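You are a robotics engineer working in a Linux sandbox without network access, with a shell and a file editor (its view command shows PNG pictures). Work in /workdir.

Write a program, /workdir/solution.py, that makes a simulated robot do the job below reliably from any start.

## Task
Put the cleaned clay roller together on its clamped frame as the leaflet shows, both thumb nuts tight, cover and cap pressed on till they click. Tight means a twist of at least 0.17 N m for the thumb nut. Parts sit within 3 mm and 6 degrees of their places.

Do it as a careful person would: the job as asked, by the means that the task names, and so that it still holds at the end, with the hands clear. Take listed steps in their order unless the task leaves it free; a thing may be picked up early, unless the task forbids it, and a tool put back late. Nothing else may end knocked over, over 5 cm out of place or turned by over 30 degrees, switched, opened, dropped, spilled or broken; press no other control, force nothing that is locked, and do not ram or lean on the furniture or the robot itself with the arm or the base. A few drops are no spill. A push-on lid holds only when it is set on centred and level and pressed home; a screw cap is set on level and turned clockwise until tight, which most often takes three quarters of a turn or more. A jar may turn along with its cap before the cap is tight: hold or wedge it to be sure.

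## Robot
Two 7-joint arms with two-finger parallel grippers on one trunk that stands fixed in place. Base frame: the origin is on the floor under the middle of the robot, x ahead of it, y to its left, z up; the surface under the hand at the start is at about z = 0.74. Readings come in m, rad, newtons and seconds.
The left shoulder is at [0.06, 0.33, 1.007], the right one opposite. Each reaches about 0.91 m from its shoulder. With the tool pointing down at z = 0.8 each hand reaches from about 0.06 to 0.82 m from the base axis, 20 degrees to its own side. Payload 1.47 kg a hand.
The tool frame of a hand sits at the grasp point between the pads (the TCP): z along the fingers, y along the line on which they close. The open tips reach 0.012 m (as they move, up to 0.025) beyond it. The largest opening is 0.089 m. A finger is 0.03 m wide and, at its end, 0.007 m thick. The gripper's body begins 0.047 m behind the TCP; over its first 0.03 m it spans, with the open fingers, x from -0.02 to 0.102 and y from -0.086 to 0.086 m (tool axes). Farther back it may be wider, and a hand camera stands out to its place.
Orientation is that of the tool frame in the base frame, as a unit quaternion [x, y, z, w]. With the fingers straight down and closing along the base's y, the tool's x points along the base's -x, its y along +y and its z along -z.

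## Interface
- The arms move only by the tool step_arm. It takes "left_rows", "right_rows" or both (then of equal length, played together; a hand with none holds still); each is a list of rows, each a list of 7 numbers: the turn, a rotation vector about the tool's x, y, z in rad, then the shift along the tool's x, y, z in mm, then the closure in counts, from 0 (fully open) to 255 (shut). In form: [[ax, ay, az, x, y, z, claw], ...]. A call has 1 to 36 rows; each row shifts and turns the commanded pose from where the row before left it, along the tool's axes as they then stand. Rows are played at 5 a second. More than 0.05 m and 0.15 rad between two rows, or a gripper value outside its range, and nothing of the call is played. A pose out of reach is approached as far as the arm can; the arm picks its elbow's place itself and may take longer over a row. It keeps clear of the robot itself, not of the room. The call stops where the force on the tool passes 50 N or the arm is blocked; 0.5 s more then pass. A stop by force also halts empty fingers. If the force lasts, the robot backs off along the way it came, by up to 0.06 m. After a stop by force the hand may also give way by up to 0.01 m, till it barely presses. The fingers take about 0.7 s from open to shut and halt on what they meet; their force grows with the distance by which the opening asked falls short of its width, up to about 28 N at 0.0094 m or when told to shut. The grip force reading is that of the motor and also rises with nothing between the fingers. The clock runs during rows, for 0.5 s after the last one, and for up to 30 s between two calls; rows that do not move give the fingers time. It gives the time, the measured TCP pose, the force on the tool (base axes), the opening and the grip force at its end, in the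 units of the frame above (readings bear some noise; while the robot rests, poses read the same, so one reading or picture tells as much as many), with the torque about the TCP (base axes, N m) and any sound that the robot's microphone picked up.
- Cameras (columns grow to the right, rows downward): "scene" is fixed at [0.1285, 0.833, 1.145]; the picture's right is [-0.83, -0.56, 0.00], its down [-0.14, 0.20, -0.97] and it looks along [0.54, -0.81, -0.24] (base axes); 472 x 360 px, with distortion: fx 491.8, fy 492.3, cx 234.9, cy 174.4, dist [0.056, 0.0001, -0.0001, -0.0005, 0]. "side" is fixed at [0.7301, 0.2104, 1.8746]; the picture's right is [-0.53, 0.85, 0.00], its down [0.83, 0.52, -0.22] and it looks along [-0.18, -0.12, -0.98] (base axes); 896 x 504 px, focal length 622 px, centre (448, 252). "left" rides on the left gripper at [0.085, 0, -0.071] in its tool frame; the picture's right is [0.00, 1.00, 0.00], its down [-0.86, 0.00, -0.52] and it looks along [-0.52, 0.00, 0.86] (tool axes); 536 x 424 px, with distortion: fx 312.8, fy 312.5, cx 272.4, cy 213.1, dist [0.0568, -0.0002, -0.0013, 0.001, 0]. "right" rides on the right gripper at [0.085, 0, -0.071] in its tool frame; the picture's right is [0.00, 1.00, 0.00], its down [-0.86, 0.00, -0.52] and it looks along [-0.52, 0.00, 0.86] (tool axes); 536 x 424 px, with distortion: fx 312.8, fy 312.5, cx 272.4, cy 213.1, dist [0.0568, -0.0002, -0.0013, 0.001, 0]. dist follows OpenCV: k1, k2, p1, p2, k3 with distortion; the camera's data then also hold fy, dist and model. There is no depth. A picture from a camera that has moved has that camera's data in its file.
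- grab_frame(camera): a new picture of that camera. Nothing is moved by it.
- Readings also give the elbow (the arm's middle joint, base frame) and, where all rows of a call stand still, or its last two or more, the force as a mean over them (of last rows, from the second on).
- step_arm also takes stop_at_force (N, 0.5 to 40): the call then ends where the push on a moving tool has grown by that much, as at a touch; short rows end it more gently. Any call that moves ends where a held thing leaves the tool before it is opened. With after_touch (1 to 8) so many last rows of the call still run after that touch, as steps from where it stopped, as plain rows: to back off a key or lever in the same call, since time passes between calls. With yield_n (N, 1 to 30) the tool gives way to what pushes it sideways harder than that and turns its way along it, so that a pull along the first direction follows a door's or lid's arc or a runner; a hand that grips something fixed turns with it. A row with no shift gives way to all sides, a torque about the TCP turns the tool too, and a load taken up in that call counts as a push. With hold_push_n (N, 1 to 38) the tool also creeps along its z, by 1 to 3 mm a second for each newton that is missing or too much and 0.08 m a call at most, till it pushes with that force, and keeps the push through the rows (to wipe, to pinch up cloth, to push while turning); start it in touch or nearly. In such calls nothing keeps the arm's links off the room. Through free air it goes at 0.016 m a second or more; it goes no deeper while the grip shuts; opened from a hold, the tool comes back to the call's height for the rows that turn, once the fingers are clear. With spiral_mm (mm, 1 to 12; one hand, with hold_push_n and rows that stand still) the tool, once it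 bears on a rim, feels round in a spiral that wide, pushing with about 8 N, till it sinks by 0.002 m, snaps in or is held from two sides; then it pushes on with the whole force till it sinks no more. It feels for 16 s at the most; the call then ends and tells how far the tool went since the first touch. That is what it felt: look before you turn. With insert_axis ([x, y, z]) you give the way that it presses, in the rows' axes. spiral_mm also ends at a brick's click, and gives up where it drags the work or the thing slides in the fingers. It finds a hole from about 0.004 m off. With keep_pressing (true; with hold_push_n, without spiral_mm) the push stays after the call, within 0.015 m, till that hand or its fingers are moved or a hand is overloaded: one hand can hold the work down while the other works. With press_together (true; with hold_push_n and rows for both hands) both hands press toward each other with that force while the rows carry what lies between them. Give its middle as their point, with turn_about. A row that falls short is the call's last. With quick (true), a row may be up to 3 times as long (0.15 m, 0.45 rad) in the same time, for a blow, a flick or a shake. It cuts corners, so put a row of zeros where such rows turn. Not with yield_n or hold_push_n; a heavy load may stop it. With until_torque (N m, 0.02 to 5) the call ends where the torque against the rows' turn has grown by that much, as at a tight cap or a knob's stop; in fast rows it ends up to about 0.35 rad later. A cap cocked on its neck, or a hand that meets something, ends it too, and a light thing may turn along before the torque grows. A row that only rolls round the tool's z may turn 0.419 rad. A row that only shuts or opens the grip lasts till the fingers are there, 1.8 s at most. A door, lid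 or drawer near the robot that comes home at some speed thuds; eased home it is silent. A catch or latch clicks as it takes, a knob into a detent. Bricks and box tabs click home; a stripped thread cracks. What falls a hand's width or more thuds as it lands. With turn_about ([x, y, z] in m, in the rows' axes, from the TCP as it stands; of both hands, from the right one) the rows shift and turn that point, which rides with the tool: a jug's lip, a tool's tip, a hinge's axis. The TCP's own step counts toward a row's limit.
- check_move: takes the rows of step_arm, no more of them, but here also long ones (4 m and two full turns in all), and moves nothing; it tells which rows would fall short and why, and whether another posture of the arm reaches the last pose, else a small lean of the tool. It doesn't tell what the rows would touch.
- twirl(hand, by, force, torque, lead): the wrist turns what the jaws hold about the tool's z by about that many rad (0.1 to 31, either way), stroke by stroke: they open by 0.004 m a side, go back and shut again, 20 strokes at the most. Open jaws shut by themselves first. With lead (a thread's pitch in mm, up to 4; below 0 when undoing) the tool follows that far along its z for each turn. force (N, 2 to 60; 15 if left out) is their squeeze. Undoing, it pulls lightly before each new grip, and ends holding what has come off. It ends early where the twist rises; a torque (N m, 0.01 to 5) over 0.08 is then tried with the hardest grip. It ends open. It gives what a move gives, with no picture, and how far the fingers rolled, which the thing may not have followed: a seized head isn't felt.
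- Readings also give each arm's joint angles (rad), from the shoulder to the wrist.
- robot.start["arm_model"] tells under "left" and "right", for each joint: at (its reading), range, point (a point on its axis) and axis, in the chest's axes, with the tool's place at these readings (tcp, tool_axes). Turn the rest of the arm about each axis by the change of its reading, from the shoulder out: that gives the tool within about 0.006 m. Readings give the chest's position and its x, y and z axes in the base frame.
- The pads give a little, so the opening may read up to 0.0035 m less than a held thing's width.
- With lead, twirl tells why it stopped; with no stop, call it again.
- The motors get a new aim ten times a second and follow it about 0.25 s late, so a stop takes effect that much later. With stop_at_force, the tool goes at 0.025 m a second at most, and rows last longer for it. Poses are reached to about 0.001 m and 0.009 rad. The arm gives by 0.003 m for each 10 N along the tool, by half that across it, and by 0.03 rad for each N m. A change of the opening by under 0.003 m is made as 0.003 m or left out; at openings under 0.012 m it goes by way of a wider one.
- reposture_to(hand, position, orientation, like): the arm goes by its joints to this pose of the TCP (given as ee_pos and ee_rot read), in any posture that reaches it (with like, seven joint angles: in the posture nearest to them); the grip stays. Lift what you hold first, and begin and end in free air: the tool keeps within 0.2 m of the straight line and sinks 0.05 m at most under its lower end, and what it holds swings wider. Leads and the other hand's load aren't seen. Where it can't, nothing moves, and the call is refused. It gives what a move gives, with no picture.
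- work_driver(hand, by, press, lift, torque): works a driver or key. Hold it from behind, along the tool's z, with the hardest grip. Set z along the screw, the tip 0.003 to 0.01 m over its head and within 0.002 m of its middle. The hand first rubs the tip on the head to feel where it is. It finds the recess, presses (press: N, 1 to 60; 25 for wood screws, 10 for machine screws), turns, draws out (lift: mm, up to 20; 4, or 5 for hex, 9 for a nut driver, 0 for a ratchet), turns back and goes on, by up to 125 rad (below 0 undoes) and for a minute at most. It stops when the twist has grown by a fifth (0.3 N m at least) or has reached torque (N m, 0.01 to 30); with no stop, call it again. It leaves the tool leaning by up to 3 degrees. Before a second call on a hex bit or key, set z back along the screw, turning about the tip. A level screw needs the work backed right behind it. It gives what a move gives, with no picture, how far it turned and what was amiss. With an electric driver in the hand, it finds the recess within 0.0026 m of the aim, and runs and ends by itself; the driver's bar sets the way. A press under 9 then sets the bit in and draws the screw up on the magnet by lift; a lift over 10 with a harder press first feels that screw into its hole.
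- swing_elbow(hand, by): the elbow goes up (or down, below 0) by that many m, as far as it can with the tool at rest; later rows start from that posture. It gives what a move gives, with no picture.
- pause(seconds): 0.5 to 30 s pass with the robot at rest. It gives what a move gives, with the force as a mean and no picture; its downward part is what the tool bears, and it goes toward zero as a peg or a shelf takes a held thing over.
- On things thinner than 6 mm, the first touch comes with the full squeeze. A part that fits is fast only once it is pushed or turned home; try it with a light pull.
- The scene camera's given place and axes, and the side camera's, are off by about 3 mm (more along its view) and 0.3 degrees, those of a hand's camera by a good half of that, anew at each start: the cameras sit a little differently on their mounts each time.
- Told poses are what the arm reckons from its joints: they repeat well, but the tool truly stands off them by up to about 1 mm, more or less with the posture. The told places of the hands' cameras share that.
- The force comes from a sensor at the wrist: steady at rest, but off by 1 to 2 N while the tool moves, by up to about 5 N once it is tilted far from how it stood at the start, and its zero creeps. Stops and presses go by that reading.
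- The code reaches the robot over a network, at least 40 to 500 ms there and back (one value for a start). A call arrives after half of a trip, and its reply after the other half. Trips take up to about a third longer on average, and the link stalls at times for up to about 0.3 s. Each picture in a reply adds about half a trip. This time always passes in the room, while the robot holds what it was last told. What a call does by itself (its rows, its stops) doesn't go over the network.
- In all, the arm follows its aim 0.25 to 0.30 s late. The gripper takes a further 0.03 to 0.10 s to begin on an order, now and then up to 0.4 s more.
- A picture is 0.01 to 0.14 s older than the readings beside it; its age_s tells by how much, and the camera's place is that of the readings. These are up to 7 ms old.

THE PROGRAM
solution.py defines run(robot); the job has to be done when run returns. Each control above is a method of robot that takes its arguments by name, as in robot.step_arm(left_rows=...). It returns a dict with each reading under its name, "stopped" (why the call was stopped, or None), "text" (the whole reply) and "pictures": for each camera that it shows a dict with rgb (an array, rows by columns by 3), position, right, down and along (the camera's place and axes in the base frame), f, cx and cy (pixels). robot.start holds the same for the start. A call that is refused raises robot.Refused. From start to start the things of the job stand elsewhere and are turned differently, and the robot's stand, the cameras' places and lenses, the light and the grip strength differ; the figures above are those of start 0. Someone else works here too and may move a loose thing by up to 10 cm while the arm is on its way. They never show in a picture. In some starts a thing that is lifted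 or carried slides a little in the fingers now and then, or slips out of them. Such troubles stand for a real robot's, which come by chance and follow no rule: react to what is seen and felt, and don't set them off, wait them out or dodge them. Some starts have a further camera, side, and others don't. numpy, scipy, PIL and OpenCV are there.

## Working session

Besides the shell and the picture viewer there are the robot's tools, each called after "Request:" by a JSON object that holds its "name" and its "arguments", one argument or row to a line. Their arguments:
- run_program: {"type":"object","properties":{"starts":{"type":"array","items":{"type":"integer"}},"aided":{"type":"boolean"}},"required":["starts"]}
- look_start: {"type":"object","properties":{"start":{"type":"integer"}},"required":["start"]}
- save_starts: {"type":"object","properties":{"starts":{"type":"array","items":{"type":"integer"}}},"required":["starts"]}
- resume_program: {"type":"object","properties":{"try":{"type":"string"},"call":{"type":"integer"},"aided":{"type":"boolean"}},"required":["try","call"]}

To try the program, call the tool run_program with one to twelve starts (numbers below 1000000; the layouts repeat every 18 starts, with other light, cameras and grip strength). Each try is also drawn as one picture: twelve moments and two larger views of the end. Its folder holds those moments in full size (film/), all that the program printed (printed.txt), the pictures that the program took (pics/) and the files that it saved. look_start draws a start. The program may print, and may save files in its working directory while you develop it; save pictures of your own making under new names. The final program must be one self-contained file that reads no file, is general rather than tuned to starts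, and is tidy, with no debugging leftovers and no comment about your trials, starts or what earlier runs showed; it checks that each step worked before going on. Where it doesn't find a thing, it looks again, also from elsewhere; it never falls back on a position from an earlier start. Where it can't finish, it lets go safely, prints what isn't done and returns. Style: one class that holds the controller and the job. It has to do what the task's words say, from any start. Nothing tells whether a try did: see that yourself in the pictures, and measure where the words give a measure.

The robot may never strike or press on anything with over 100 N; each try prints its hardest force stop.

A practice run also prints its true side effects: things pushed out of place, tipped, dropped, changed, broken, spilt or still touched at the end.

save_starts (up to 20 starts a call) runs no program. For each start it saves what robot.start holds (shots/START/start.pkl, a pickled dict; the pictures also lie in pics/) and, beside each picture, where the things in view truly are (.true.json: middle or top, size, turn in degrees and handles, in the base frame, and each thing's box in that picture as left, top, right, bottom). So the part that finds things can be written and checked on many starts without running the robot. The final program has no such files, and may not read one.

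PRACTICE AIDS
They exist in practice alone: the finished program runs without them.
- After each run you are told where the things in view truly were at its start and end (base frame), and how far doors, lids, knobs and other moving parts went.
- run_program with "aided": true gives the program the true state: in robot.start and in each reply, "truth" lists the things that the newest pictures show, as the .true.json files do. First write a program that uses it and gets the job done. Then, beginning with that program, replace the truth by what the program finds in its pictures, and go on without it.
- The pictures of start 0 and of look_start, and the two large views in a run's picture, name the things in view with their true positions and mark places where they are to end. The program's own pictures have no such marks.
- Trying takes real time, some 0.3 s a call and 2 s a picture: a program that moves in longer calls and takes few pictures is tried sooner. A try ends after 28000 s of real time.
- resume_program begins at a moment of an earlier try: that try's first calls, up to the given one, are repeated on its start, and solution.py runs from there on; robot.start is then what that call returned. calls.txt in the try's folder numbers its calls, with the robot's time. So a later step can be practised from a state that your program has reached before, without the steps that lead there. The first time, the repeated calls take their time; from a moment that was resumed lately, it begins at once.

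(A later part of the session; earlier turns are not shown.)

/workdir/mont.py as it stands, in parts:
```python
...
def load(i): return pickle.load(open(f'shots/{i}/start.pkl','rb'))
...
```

View /tmp/m_side0.png

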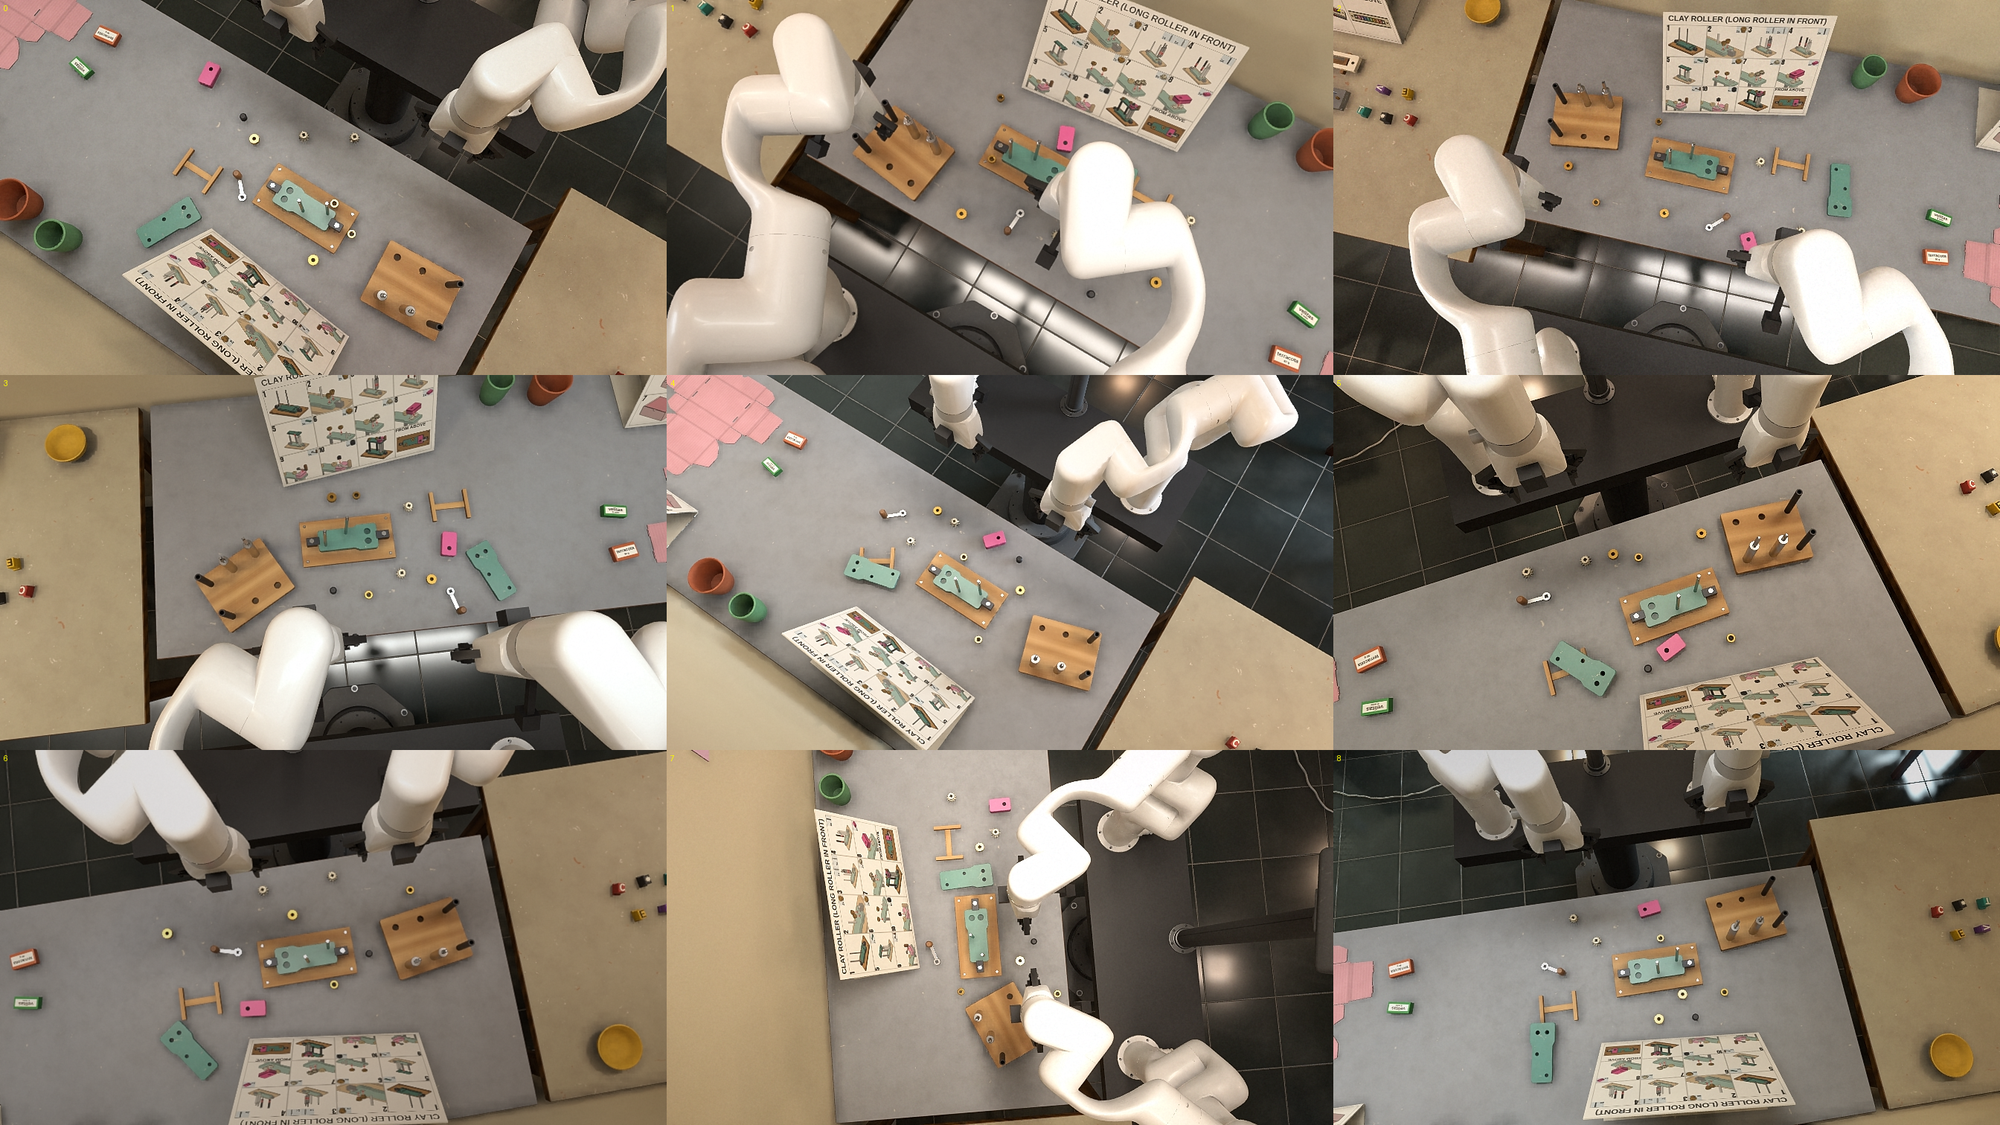

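View /tmp/m_side1.png

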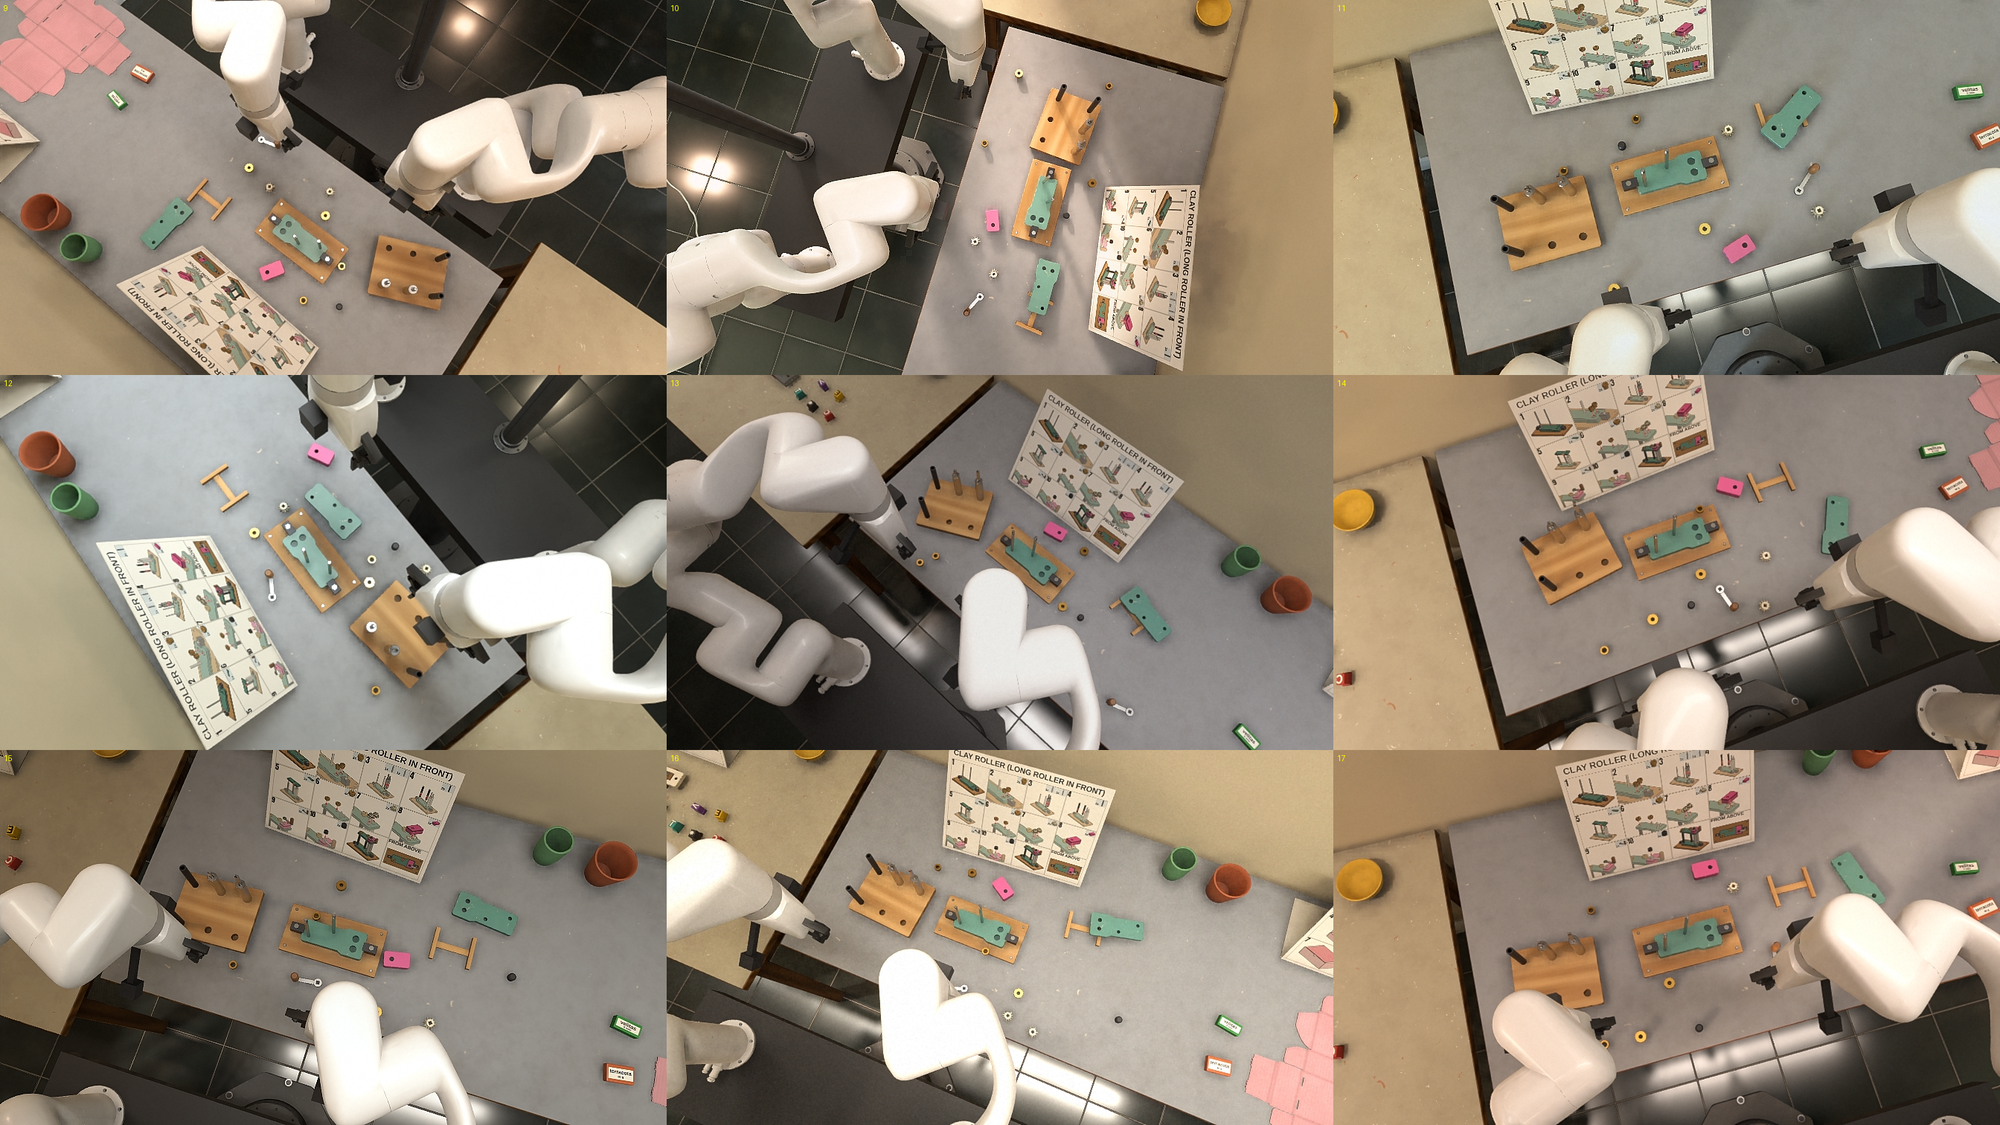

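View /tmp/m_scene0.png

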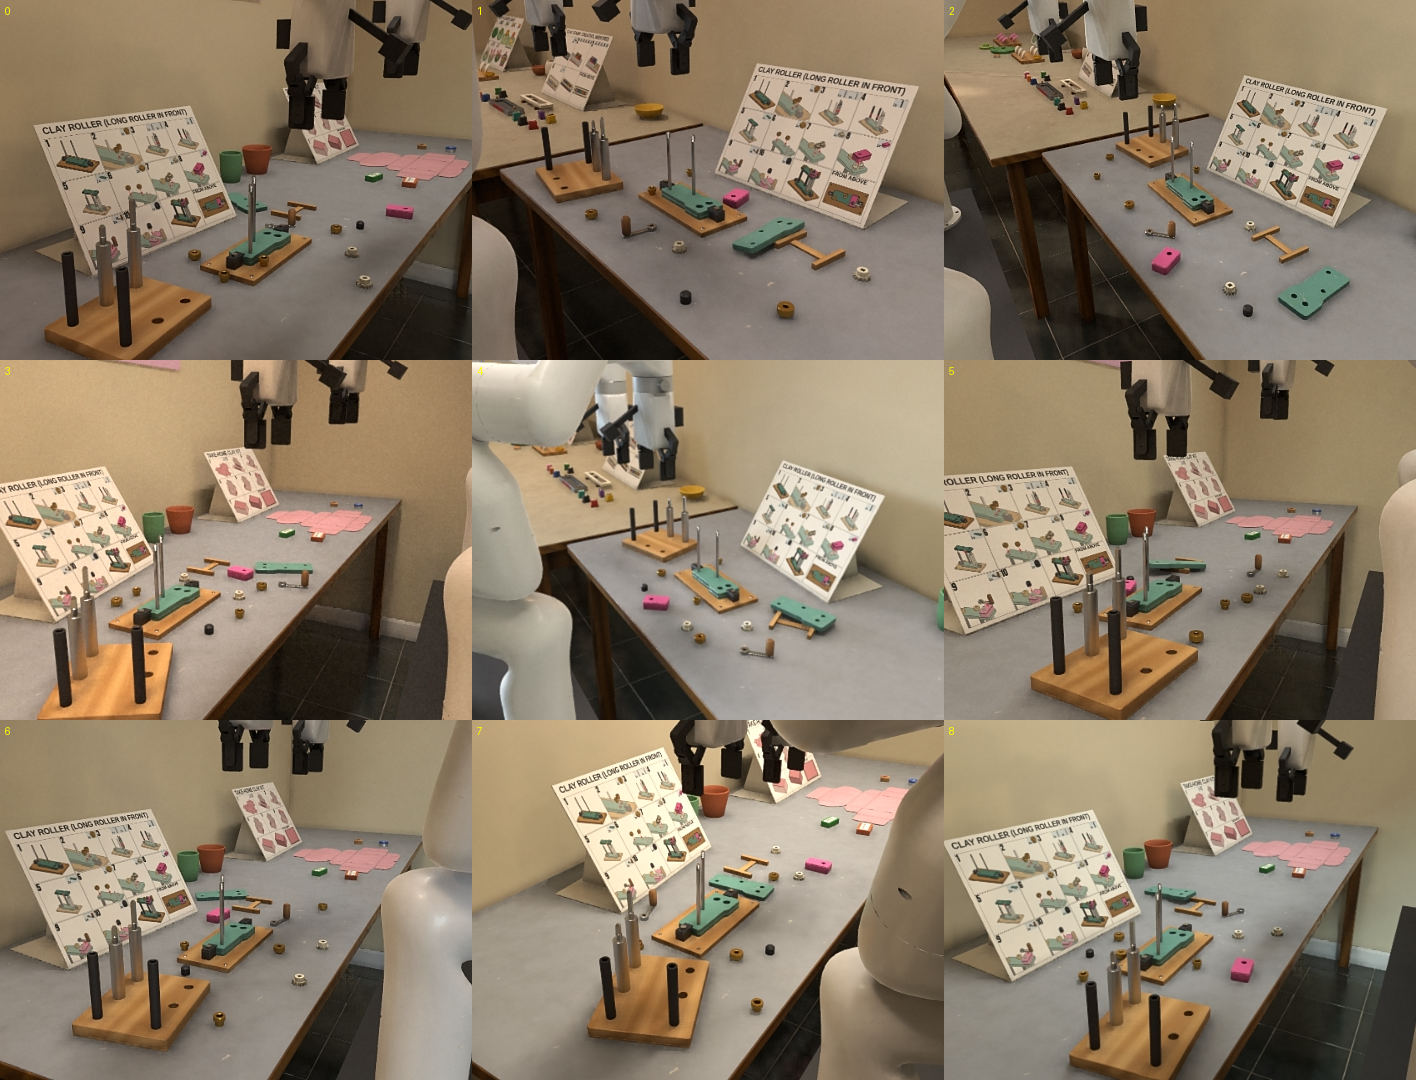

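```bash
cd /workdir; cat > truth_all.py <<'E'
import json,glob
def truth(i):
    out=[]
    for f in sorted(glob.glob(f'shots/{i}/pics/*.true.json')):
        for t in json.load(open(f))['things']:
            if not any(o['name']==t['name'] and o['centre']==t['centre'] for o in out): out.append(t)
    return out
if __name__=='__main__':
    from collections import defaultdict
    D=defaultdict(list)
    for i in range(18):
        for t in truth(i): D[t['name']].append((i,t))
    for n,l in D.items():
        print(n,l[0][1]['size'])
        print('   ',' '.join(f"{i}:({t['centre'][0]:.2f},{t['centre'][1]:.2f},{t['foot_top_z'][0]:.3f}|{t['yaw']:.0f}{'|T'+str(t['tilt']) if t['tilt'] else ''})" for i,t in l))
E
python3 truth_all.py
cat > solution.py <<'E'
import numpy as np, cv2
from scipy.spatial.transform import Rotation as Rot
def down(yaw=0.0,pitch=0.0):
    return Rot.from_euler('z',yaw)*Rot.from_euler('y',-pitch)*Rot.from_quat([0,1,0,0])
class C:
    def __init__(s,robot):
        s.r=robot; s.st=dict(robot.start)
    def pose(s,h): return np.array(s.st[h+'_ee_pos']),Rot.from_quat(s.st[h+'_ee_rot'])
    def go(s,h,p,R,claw=0):
        p0,R0=s.pose(h)
        rv=(R0.inv()*R).as_rotvec(); d=np.array(p)-p0
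        n=int(max(1,np.ceil(np.linalg.norm(d)/0.035),np.ceil(np.linalg.norm(rv)/0.12)))
        rows=[]
        for k in range(n):
            Rk=R0*Rot.from_rotvec(rv*k/n)
            rows.append([*map(float,rv/n),*map(float,Rk.inv().apply(d/n)*1000),claw])
        o=s.r.step_arm(**{h+'_rows':rows}); s.st.update(o)
        print('go',h,np.round(p,4),'->',o[h+'_ee_pos'],np.round((s.pose(h)[1].inv()*R).as_rotvec(),4),o['stopped'],o['clock'],list(o['pictures']))
        return o
def run(robot):
    c=C(robot)
    o=c.go('right',[0.45,-0.3,1.1],down())
    print(o['text']); print(o.keys())
    c.go('left',[0.5,0.25,1.1],down())
    for p in ([0.62,0.07,1.02],[0.70,0.16,0.98],[0.70,0.08,0.98],[0.70,0.0,0.98],[0.70,-0.07,0.98]):
        c.go('left',p,down(0,0.45))
        o=robot.grab_frame(camera='left')
    print(o['text']); print(o.keys())
E
```

```text
roller bush [0.019, 0.019, 0.017]
    0:(0.55,0.10,0.752|-6) 0:(0.59,0.18,0.740|-121) 1:(0.56,0.19,0.752|47) 1:(0.71,0.25,0.740|175) 2:(0.75,0.21,0.740|45) 2:(0.48,0.33,0.740|-55) 3:(0.76,-0.04,0.740|133) 3:(0.50,-0.04,0.740|-179) 4:(0.52,-0.00,0.740|115) 4:(0.69,0.17,0.740|-69) 5:(0.66,0.09,0.740|-39) 5:(0.40,-0.05,0.740|64) 6:(0.37,0.23,0.740|164) 6:(0.57,0.00,0.740|-109) 7:(0.56,0.10,0.740|157|T180) 7:(0.28,0.13,0.740|1) 8:(0.69,0.27,0.740|-144) 8:(0.51,0.12,0.740|141) 9:(0.62,0.15,0.740|-142) 9:(0.48,0.18,0.740|119) 10:(0.43,0.17,0.740|-138) 10:(0.74,0.45,0.740|-110) 11:(0.79,0.18,0.740|-177) 11:(0.72,0.36,0.740|13) 12:(0.38,0.04,0.740|-16) 12:(0.56,0.28,0.740|88) 13:(0.43,0.36,0.740|116) 13:(0.39,0.38,0.740|162) 14:(0.46,0.34,0.740|57) 14:(0.70,0.01,0.752|-147) 15:(0.47,0.15,0.740|-113) 15:(0.64,0.00,0.752|-6) 16:(0.54,-0.19,0.752|-109) 16:(0.72,0.03,0.740|129) 17:(0.46,0.34,0.740|-149) 17:(0.78,0.30,0.740|-123)
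long roller [0.022, 0.022, 0.167]
    0:(0.68,0.30,0.746|-87) 1:(0.51,0.32,0.746|-98) 2:(0.77,0.36,0.746|-82) 3:(0.63,0.23,0.746|-60) 4:(0.66,0.33,0.746|-72) 5:(0.50,0.20,0.746|-96) 6:(0.56,0.20,0.746|-81) 7:(0.51,0.17,0.746|-65) 8:(0.54,0.31,0.746|-84) 9:(0.46,0.29,0.746|-66) 10:(0.70,0.22,0.746|-94) 11:(0.67,0.36,0.746|-90) 12:(0.49,0.16,0.746|-83) 13:(0.65,0.39,0.746|-64) 14:(0.75,0.29,0.746|-82) 15:(0.63,0.17,0.746|-88) 16:(0.63,0.04,0.746|-94) 17:(0.68,0.34,0.746|-94)
roller gear [0.029, 0.029, 0.016]
    0:(0.44,-0.06,0.740|142) 0:(0.38,0.05,0.740|137) 1:(0.66,-0.29,0.740|-167) 1:(0.47,-0.04,0.740|-142) 2:(0.70,-0.10,0.740|-26) 2:(0.53,-0.24,0.740|-95) 3:(0.54,-0.13,0.740|90) 3:(0.72,-0.18,0.740|148) 4:(0.44,-0.09,0.740|-129) 4:(0.56,-0.16,0.740|87) 5:(0.35,-0.32,0.740|-117) 5:(0.37,-0.17,0.740|-140) 6:(0.30,0.04,0.740|58) 6:(0.30,-0.14,0.740|59) 7:(0.42,-0.35,0.740|-41) 7:(0.54,-0.47,0.740|64) 8:(0.49,-0.06,0.740|-9) 8:(0.41,-0.12,0.740|-38) 9:(0.34,0.03,0.740|-166) 9:(0.43,-0.12,0.740|28) 10:(0.57,-0.20,0.740|43) 10:(0.49,-0.12,0.740|-43) 11:(0.48,-0.14,0.740|-172) 11:(0.71,-0.01,0.740|-82) 12:(0.29,0.13,0.740|-62) 12:(0.47,-0.20,0.740|-168) 13:(0.42,0.12,0.740|34) 13:(0.46,-0.02,0.740|-146) 14:(0.54,-0.10,0.740|-179) 14:(0.42,-0.04,0.740|66) 15:(0.47,-0.33,0.740|127) 15:(0.47,-0.14,0.740|91) 16:(0.40,-0.31,0.740|-28) 16:(0.39,-0.39,0.740|-134) 17:(0.74,-0.05,0.740|-33) 17:(0.52,-0.22,0.740|-82)
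short roller [0.022, 0.022, 0.144]
    0:(0.68,0.37,0.746|-87) 1:(0.52,0.38,0.746|-98) 2:(0.76,0.42,0.746|-82) 3:(0.60,0.29,0.746|-60) 4:(0.64,0.39,0.746|-72) 5:(0.50,0.27,0.746|-96) 6:(0.55,0.26,0.746|-81) 7:(0.48,0.23,0.746|-65) 8:(0.53,0.38,0.746|-84) 9:(0.43,0.35,0.746|-66) 10:(0.70,0.28,0.746|-94) 11:(0.67,0.42,0.746|-90) 12:(0.48,0.23,0.746|-83) 13:(0.62,0.45,0.746|-64) 14:(0.74,0.36,0.746|-82) 15:(0.63,0.24,0.746|-88) 16:(0.63,0.11,0.746|-94) 17:(0.69,0.41,0.746|-94)
spacer tube [0.015, 0.015, 0.109]
    0:(0.67,0.44,0.761|-87) 0:(0.57,0.43,0.761|-87) 1:(0.53,0.45,0.761|-98) 1:(0.43,0.46,0.761|-98) 2:(0.75,0.49,0.761|-82) 2:(0.65,0.48,0.761|-82) 3:(0.56,0.35,0.761|-60) 3:(0.48,0.30,0.761|-60) 4:(0.62,0.45,0.761|-72) 4:(0.53,0.42,0.761|-72) 5:(0.51,0.33,0.761|-96) 5:(0.41,0.34,0.761|-96) 6:(0.53,0.33,0.761|-81) 6:(0.43,0.31,0.761|-81) 7:(0.45,0.29,0.761|-65) 7:(0.36,0.25,0.761|-65) 8:(0.52,0.44,0.761|-84) 8:(0.42,0.43,0.761|-84) 9:(0.41,0.41,0.761|-66) 9:(0.32,0.37,0.761|-66) 10:(0.71,0.35,0.761|-94) 10:(0.61,0.36,0.761|-94) 11:(0.67,0.49,0.761|-90) 11:(0.56,0.49,0.761|-90) 12:(0.47,0.29,0.761|-83) 12:(0.37,0.28,0.761|-83) 13:(0.59,0.51,0.761|-64) 13:(0.50,0.46,0.761|-64) 14:(0.73,0.42,0.761|-82) 14:(0.63,0.41,0.761|-82) 15:(0.63,0.31,0.761|-88) 15:(0.53,0.30,0.761|-88) 16:(0.64,0.18,0.761|-94) 16:(0.54,0.18,0.761|-94) 17:(0.69,0.47,0.761|-94) 17:(0.59,0.48,0.761|-94)
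roller side plate [0.152, 0.066, 0.012]
    0:(0.81,-0.22,0.740|154) 1:(0.63,-0.11,0.739|6|T12) 2:(0.67,-0.33,0.740|-174) 3:(0.52,-0.36,0.740|23) 4:(0.70,-0.19,0.752|-76) 5:(0.61,-0.25,0.741|40|T8) 6:(0.68,-0.38,0.740|-144) 7:(0.52,-0.23,0.740|-177) 8:(0.77,-0.23,0.740|173|T5) 9:(0.69,-0.28,0.740|176) 10:(0.72,-0.19,0.740|89|T6) 11:(0.70,-0.15,0.752|123) 12:(0.38,-0.12,0.740|96) 13:(0.69,-0.19,0.752|75) 14:(0.55,-0.29,0.740|152) 15:(0.77,-0.39,0.740|83) 16:(0.74,-0.50,0.740|104|T6) 17:(0.68,-0.34,0.740|-166)
roller hand crank [0.073, 0.019, 0.043]
    0:(0.64,-0.12,0.740|-136) 1:(0.45,0.07,0.740|175) 2:(0.50,-0.01,0.740|-47) 3:(0.46,-0.26,0.740|-165) 4:(0.52,-0.25,0.740|-47) 5:(0.42,-0.32,0.740|-94) 6:(0.45,-0.25,0.740|-105) 7:(0.63,-0.02,0.740|-73) 8:(0.55,-0.19,0.740|61) 9:(0.33,-0.21,0.740|104) 10:(0.54,-0.29,0.740|-116) 11:(0.55,-0.14,0.740|-51) 12:(0.61,-0.06,0.740|-121) 13:(0.44,-0.28,0.740|106) 14:(0.47,0.03,0.740|-167) 15:(0.48,-0.02,0.740|96) 16:(0.41,-0.15,0.740|111) 17:(0.55,-0.09,0.740|-11)
thumb nut [0.024, 0.024, 0.016]
    0:(0.52,-0.16,0.740|-40) 0:(0.69,0.13,0.740|160) 1:(0.41,0.19,0.740|-160) 1:(0.49,-0.29,0.740|-178) 2:(0.49,0.14,0.740|80) 2:(0.57,0.43,0.740|-72) 3:(0.76,0.02,0.740|130) 3:(0.52,-0.21,0.740|89) 4:(0.44,-0.15,0.740|95) 4:(0.51,0.19,0.740|-120) 5:(0.38,-0.10,0.740|94) 5:(0.40,0.12,0.740|164) 6:(0.38,-0.40,0.740|1) 6:(0.38,-0.07,0.740|136) 7:(0.38,0.03,0.740|-177) 7:(0.47,-0.31,0.740|-9) 8:(0.67,0.15,0.740|-2) 8:(0.73,0.08,0.740|-180) 9:(0.42,-0.20,0.740|-118) 9:(0.40,0.06,0.740|109) 10:(0.47,0.41,0.740|46) 10:(0.77,0.14,0.740|87) 11:(0.44,0.32,0.740|-19) 11:(0.51,0.11,0.740|80) 12:(0.42,0.07,0.740|-70) 12:(0.57,-0.19,0.740|90) 13:(0.72,0.05,0.740|97) 13:(0.55,-0.01,0.740|-74) 14:(0.55,0.07,0.740|69) 14:(0.48,0.21,0.740|69) 15:(0.46,-0.20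,0.740|-27) 15:(0.73,-0.03,0.740|-150) 16:(0.47,-0.32,0.740|100) 16:(0.74,-0.07,0.740|-33) 17:(0.56,0.16,0.740|56) 17:(0.46,0.26,0.740|-99)
gear cover [0.037, 0.062, 0.021]
    0:(0.43,-0.36,0.740|-80) 1:(0.70,0.06,0.740|-70) 2:(0.46,-0.11,0.740|118) 3:(0.60,-0.26,0.740|-101) 4:(0.42,0.04,0.740|-130) 5:(0.64,-0.04,0.740|18) 6:(0.60,-0.21,0.740|-6) 7:(0.40,-0.43,0.740|-88) 8:(0.42,0.10,0.740|9) 9:(0.61,0.03,0.740|59) 10:(0.52,-0.05,0.740|21) 11:(0.45,0.05,0.740|16) 12:(0.32,-0.26,0.740|26) 13:(0.72,0.15,0.740|10) 14:(0.73,-0.08,0.740|-37) 15:(0.59,-0.21,0.740|-169) 16:(0.73,-0.17,0.740|-34) 17:(0.81,0.01,0.740|-1)
shaft cap [0.018, 0.018, 0.017]
    0:(0.48,-0.22,0.740|-44) 1:(0.40,-0.17,0.740|-136) 2:(0.52,-0.30,0.740|13) 3:(0.52,0.04,0.740|-79) 4:(0.43,0.13,0.740|120) 5:(0.66,-0.11,0.740|150) 6:(0.51,0.10,0.740|117) 7:(0.34,-0.03,0.740|155) 8:(0.74,0.18,0.740|-38) 9:(0.57,0.23,0.740|83) 10:(0.73,0.03,0.740|-59) 11:(0.74,0.23,0.740|-165) 12:(0.31,0.04,0.740|-166) 13:(0.56,-0.06,0.740|-30) 14:(0.49,0.12,0.740|-7) 15:(0.63,-0.48,0.740|85) 16:(0.50,-0.59,0.740|-84) 17:(0.44,0.12,0.740|-56)
roller parts board [0.195, 0.16, 0.041]
    0:(0.63,0.36,0.740|-87) 1:(0.47,0.39,0.740|-98) 3:(0.56,0.26,0.740|-60) 4:(0.60,0.37,0.740|-72) 5:(0.45,0.27,0.740|-96) 6:(0.50,0.25,0.740|-81) 7:(0.43,0.20,0.740|-65) 8:(0.48,0.37,0.740|-84) 9:(0.39,0.33,0.740|-66) 10:(0.65,0.28,0.740|-94) 11:(0.61,0.42,0.740|-90) 12:(0.43,0.22,0.740|-83) 15:(0.58,0.24,0.740|-88) 16:(0.58,0.11,0.740|-94) 17:(0.64,0.41,0.740|-94)
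cheek rest [0.1, 0.08, 0.012]
    1:(0.66,-0.18,0.740|-90) 7:(0.56,-0.34,0.740|-90) 9:(0.56,-0.23,0.740|-90)
```

Request:
{"name": "run_program", "arguments": {
  "starts": [0],
  "aided": true
}}

```text
start 0: the program ran to its end; ended at 15 s after 12 calls; force stops 0; side effects: none; picture: runs/002_start0/film.png
truly, at the start (base frame, m): roller bush middle [0.552, 0.102, 0.76], turned -6.0 degrees; long roller middle [0.681, 0.303, 0.83], turned -87.0 degrees; roller gear middle [0.441, -0.059, 0.748], turned 142.0 degrees; roller bush middle [0.591, 0.176, 0.748], turned -121.0 degrees; short roller middle [0.677, 0.37, 0.818], turned -87.0 degrees; roller gear middle [0.376, 0.053, 0.748], turned 137.0 degrees; spacer tube middle [0.673, 0.437, 0.815], turned -87.0 degrees; spacer tube middle [0.573, 0.431, 0.815], turned -87.0 degrees; roller side plate middle [0.806, -0.219, 0.746], turned 154.0 degrees; roller hand crank middle [0.637, -0.121, 0.761], turned -136.0 degrees; thumb nut middle [0.516, -0.161, 0.748], turned -40.0 degrees; thumb nut middle [0.693, 0.131, 0.748], turned 160.0 degrees; gear cover middle [0.431, -0.361, 0.75], turned -80.0 degrees; shaft cap middle [0.481, -0.219, 0.748], turned -44.0 degrees; roller parts board middle [0.627, 0.365, 0.76], turned -87.0 degrees
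truly, at the end (base frame, m): roller bush middle [0.552, 0.102, 0.76], turned -6.0 degrees; long roller middle [0.681, 0.303, 0.83], turned -87.0 degrees; roller gear middle [0.441, -0.059, 0.748], turned 142.0 degrees; roller bush middle [0.591, 0.176, 0.748], turned -121.0 degrees; short roller middle [0.677, 0.37, 0.818], turned -87.0 degrees; roller gear middle [0.376, 0.053, 0.748], turned 137.0 degrees; spacer tube middle [0.673, 0.437, 0.815], turned -87.0 degrees; spacer tube middle [0.573, 0.431, 0.815], turned -87.0 degrees; roller side plate middle [0.806, -0.219, 0.746], turned 154.0 degrees; roller hand crank middle [0.637, -0.121, 0.761], turned -136.0 degrees; thumb nut middle [0.516, -0.161, 0.748], turned -40.0 degrees; thumb nut middle [0.693, 0.131, 0.748], turned 160.0 degrees; gear cover middle [0.431, -0.361, 0.75], turned -80.0 degrees; shaft cap middle [0.481, -0.219, 0.748], turned -44.0 degrees; roller leaflet middle [0.875, 0.078, 0.873], turned -95.0 degrees; cheek rest middle [0.66, -0.235, 0.746], turned -90.0 degrees
go right [ 0.45 -0.3   1.1 ] -> [0.4499, -0.2995, 1.0995] [0.    0.    0.002] None 2.2 []
clock: 2.2
left_ee_pos: [0.3888, 0.2505, 1.0635]
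left_ee_rot: [0.0, 1.0, 0.0, 0.001]
left_ft_force: [0.1, 0.1, -0.1]
left_wrist_torque: [-0.02, 0.02, 0.0]
left_opening: 0.0888
left_finger_force: 0.1
left_joint angles: [1.318, -0.745, -0.749, 2.189, -0.48, 1.55, -2.412]
left_elbow: [0.0519, 0.5041, 1.249]
right_ee_pos: [0.4499, -0.2995, 1.0995]
right_ee_rot: [-0.001, 1.0, 0.0, 0.0]
right_ft_force: [0.2, 0.1, 0.2]
right_wrist_torque: [-0.01, 0.02, 0.0]
right_opening: 0.0888
right_finger_force: 0.0
right_joint angles: [0.609, -0.325, -0.435, 1.957, -0.136, 1.484, -2.937]
right_elbow: [0.0329, -0.376, 1.3]
right joints allow a turn about the tool's z of: [6.109, -0.175]
chest position: [-0.0, 0.0, 1.0071]
chest axes: [[1.0, 0.0, 0.0], [0.0, 1.0, -0.0001], [0.0, 0.0001, 1.0]]
dict_keys(['stopped', 'text', 'clock', 'left_ee_pos', 'left_ee_rot', 'left_ft_force', 'left_wrist_torque', 'left_opening', 'left_finger_force', 'left_joint angles', 'left_elbow', 'right_ee_pos', 'right_ee_rot', 'right_ft_force', 'right_wrist_torque', 'right_opening', 'right_finger_force', 'right_joint angles', 'right_elbow', "right joints allow a turn about the tool's z of", 'chest position', 'chest axes', 'truth', 'pictures'])
go left [0.5  0.25 1.1 ] -> [0.5003, 0.2508, 1.0997] [ 0.002 -0.002 -0.002] None 3.9 []
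go left [0.62 0.07 1.02] -> [0.6201, 0.0688, 1.0203] [ 0.0009 -0.0022  0.0039] None 6.1 []
go left [0.7  0.16 0.98] -> [0.7006, 0.16, 0.9805] [-0.0019 -0.0003  0.0004] None 8.3 []
go left [0.7  0.08 0.98] -> [0.6996, 0.0803, 0.9798] [ 0.0011  0.004  -0.0043] None 10.4 []
go left [0.7  0.   0.98] -> [0.7006, -0.0003, 0.9796] [ 0.0028 -0.0003  0.0035] None 12.5 []
go left [ 0.7  -0.07  0.98] -> [0.7009, -0.0268, 0.9795] [-0.0048 -0.0022 -0.003 ] None 14.1 []
taken
dict_keys(['stopped', 'text', 'taken', 'truth', 'pictures'])
```

```bash
cd /workdir; ls -R runs | head -50; cat runs/002_start0/calls.txt
```

```text
runs:
002_start0

runs/002_start0:
calls.txt
film
film.png
pics
printed.txt
solution.py

runs/002_start0/film:
00_0s.png
01_0s.png
02_6s.png
03_6s.png
04_6s.png
05_6s.png
06_12s.png
07_12s.png
08_12s.png
09_12s.png
10_15s.png
11_15s.png

runs/002_start0/pics:
000_left.json
000_left.png
000_right.json
000_right.png
000_scene.json
000_scene.png
000_side.json
000_side.png
005_left.json
005_left.png
007_left.json
007_left.png
009_left.json
009_left.png
012_left.json
012_left.png
014_left.json
014_left.png
1 2.2 s step_arm
2 3.9 s step_arm
3 6.1 s step_arm
4 6.5 s grab_frame
5 8.3 s step_arm
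6 8.6 s grab_frame
7 10.4 s step_arm
8 10.8 s grab_frame
9 12.5 s step_arm
10 12.8 s grab_frame
11 14.1 s step_arm
12 14.4 s grab_frame
```

View /workdir/runs/002_start0/film.png

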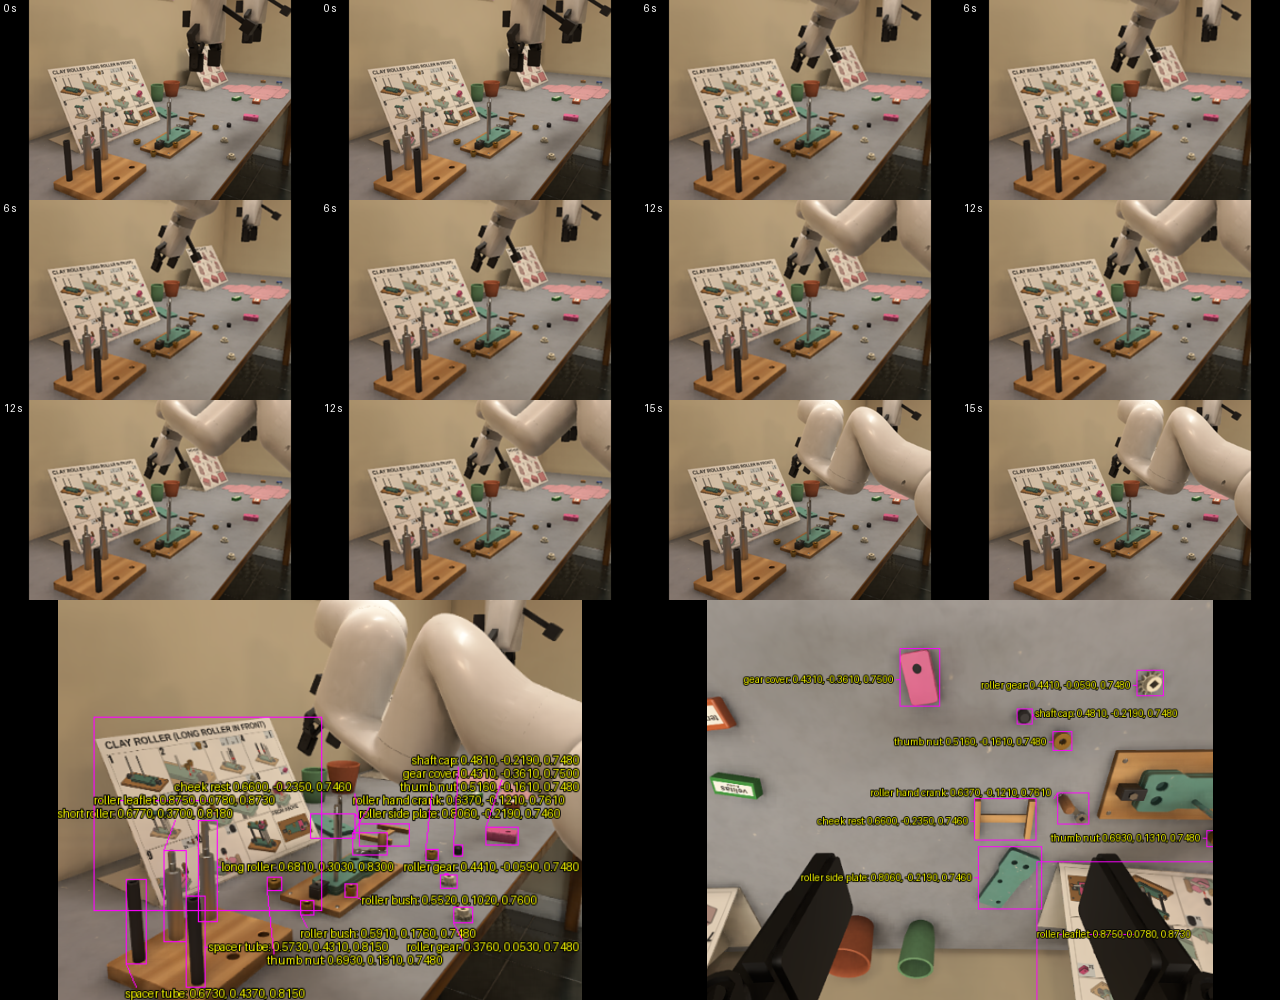

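```bash
cd /workdir; cat > show.py <<'E'
import sys
from PIL import Image, ImageDraw
def show(files,out,scale=2,cols=2,rot=True,crop=None):
    ims=[]
    for f in files:
        im=Image.open(f).convert('RGB')
        if crop: im=im.crop(crop)
        if rot: im=im.rotate(180)
        im=im.resize((int(im.width*scale),int(im.height*scale)),Image.BICUBIC)
        ImageDraw.Draw(im).text((4,4),f.split('/')[-1],fill=(255,255,0))
        ims.append(im)
    w=max(i.width for i in ims);h=max(i.height for i in ims)
    cols=min(cols,len(ims))
    M=Image.new('RGB',(w*cols,h*((len(ims)+cols-1)//cols)))
    for k,im in enumerate(ims): M.paste(im,((k%cols)*w,(k//cols)*h))
    M.save(out)
if __name__=='__main__':
    import argparse
    a=argparse.ArgumentParser(); a.add_argument('f',nargs='+'); a.add_argument('-o',default='/tmp/v.png'); a.add_argument('-s',type=float,default=1); a.add_argument('-c',type=int,default=3); a.add_argument('-r',action='store_true'); a.add_argument('--crop',type=int,nargs=4)
    a=a.parse_args(); show(a.f,a.o,a.s,a.c,a.r,a.crop)
E
python3 show.py runs/002_start0/pics/{005,007,009,012}_left.png -s 1.7 -c 2 -r
```

```text
(no output)
```

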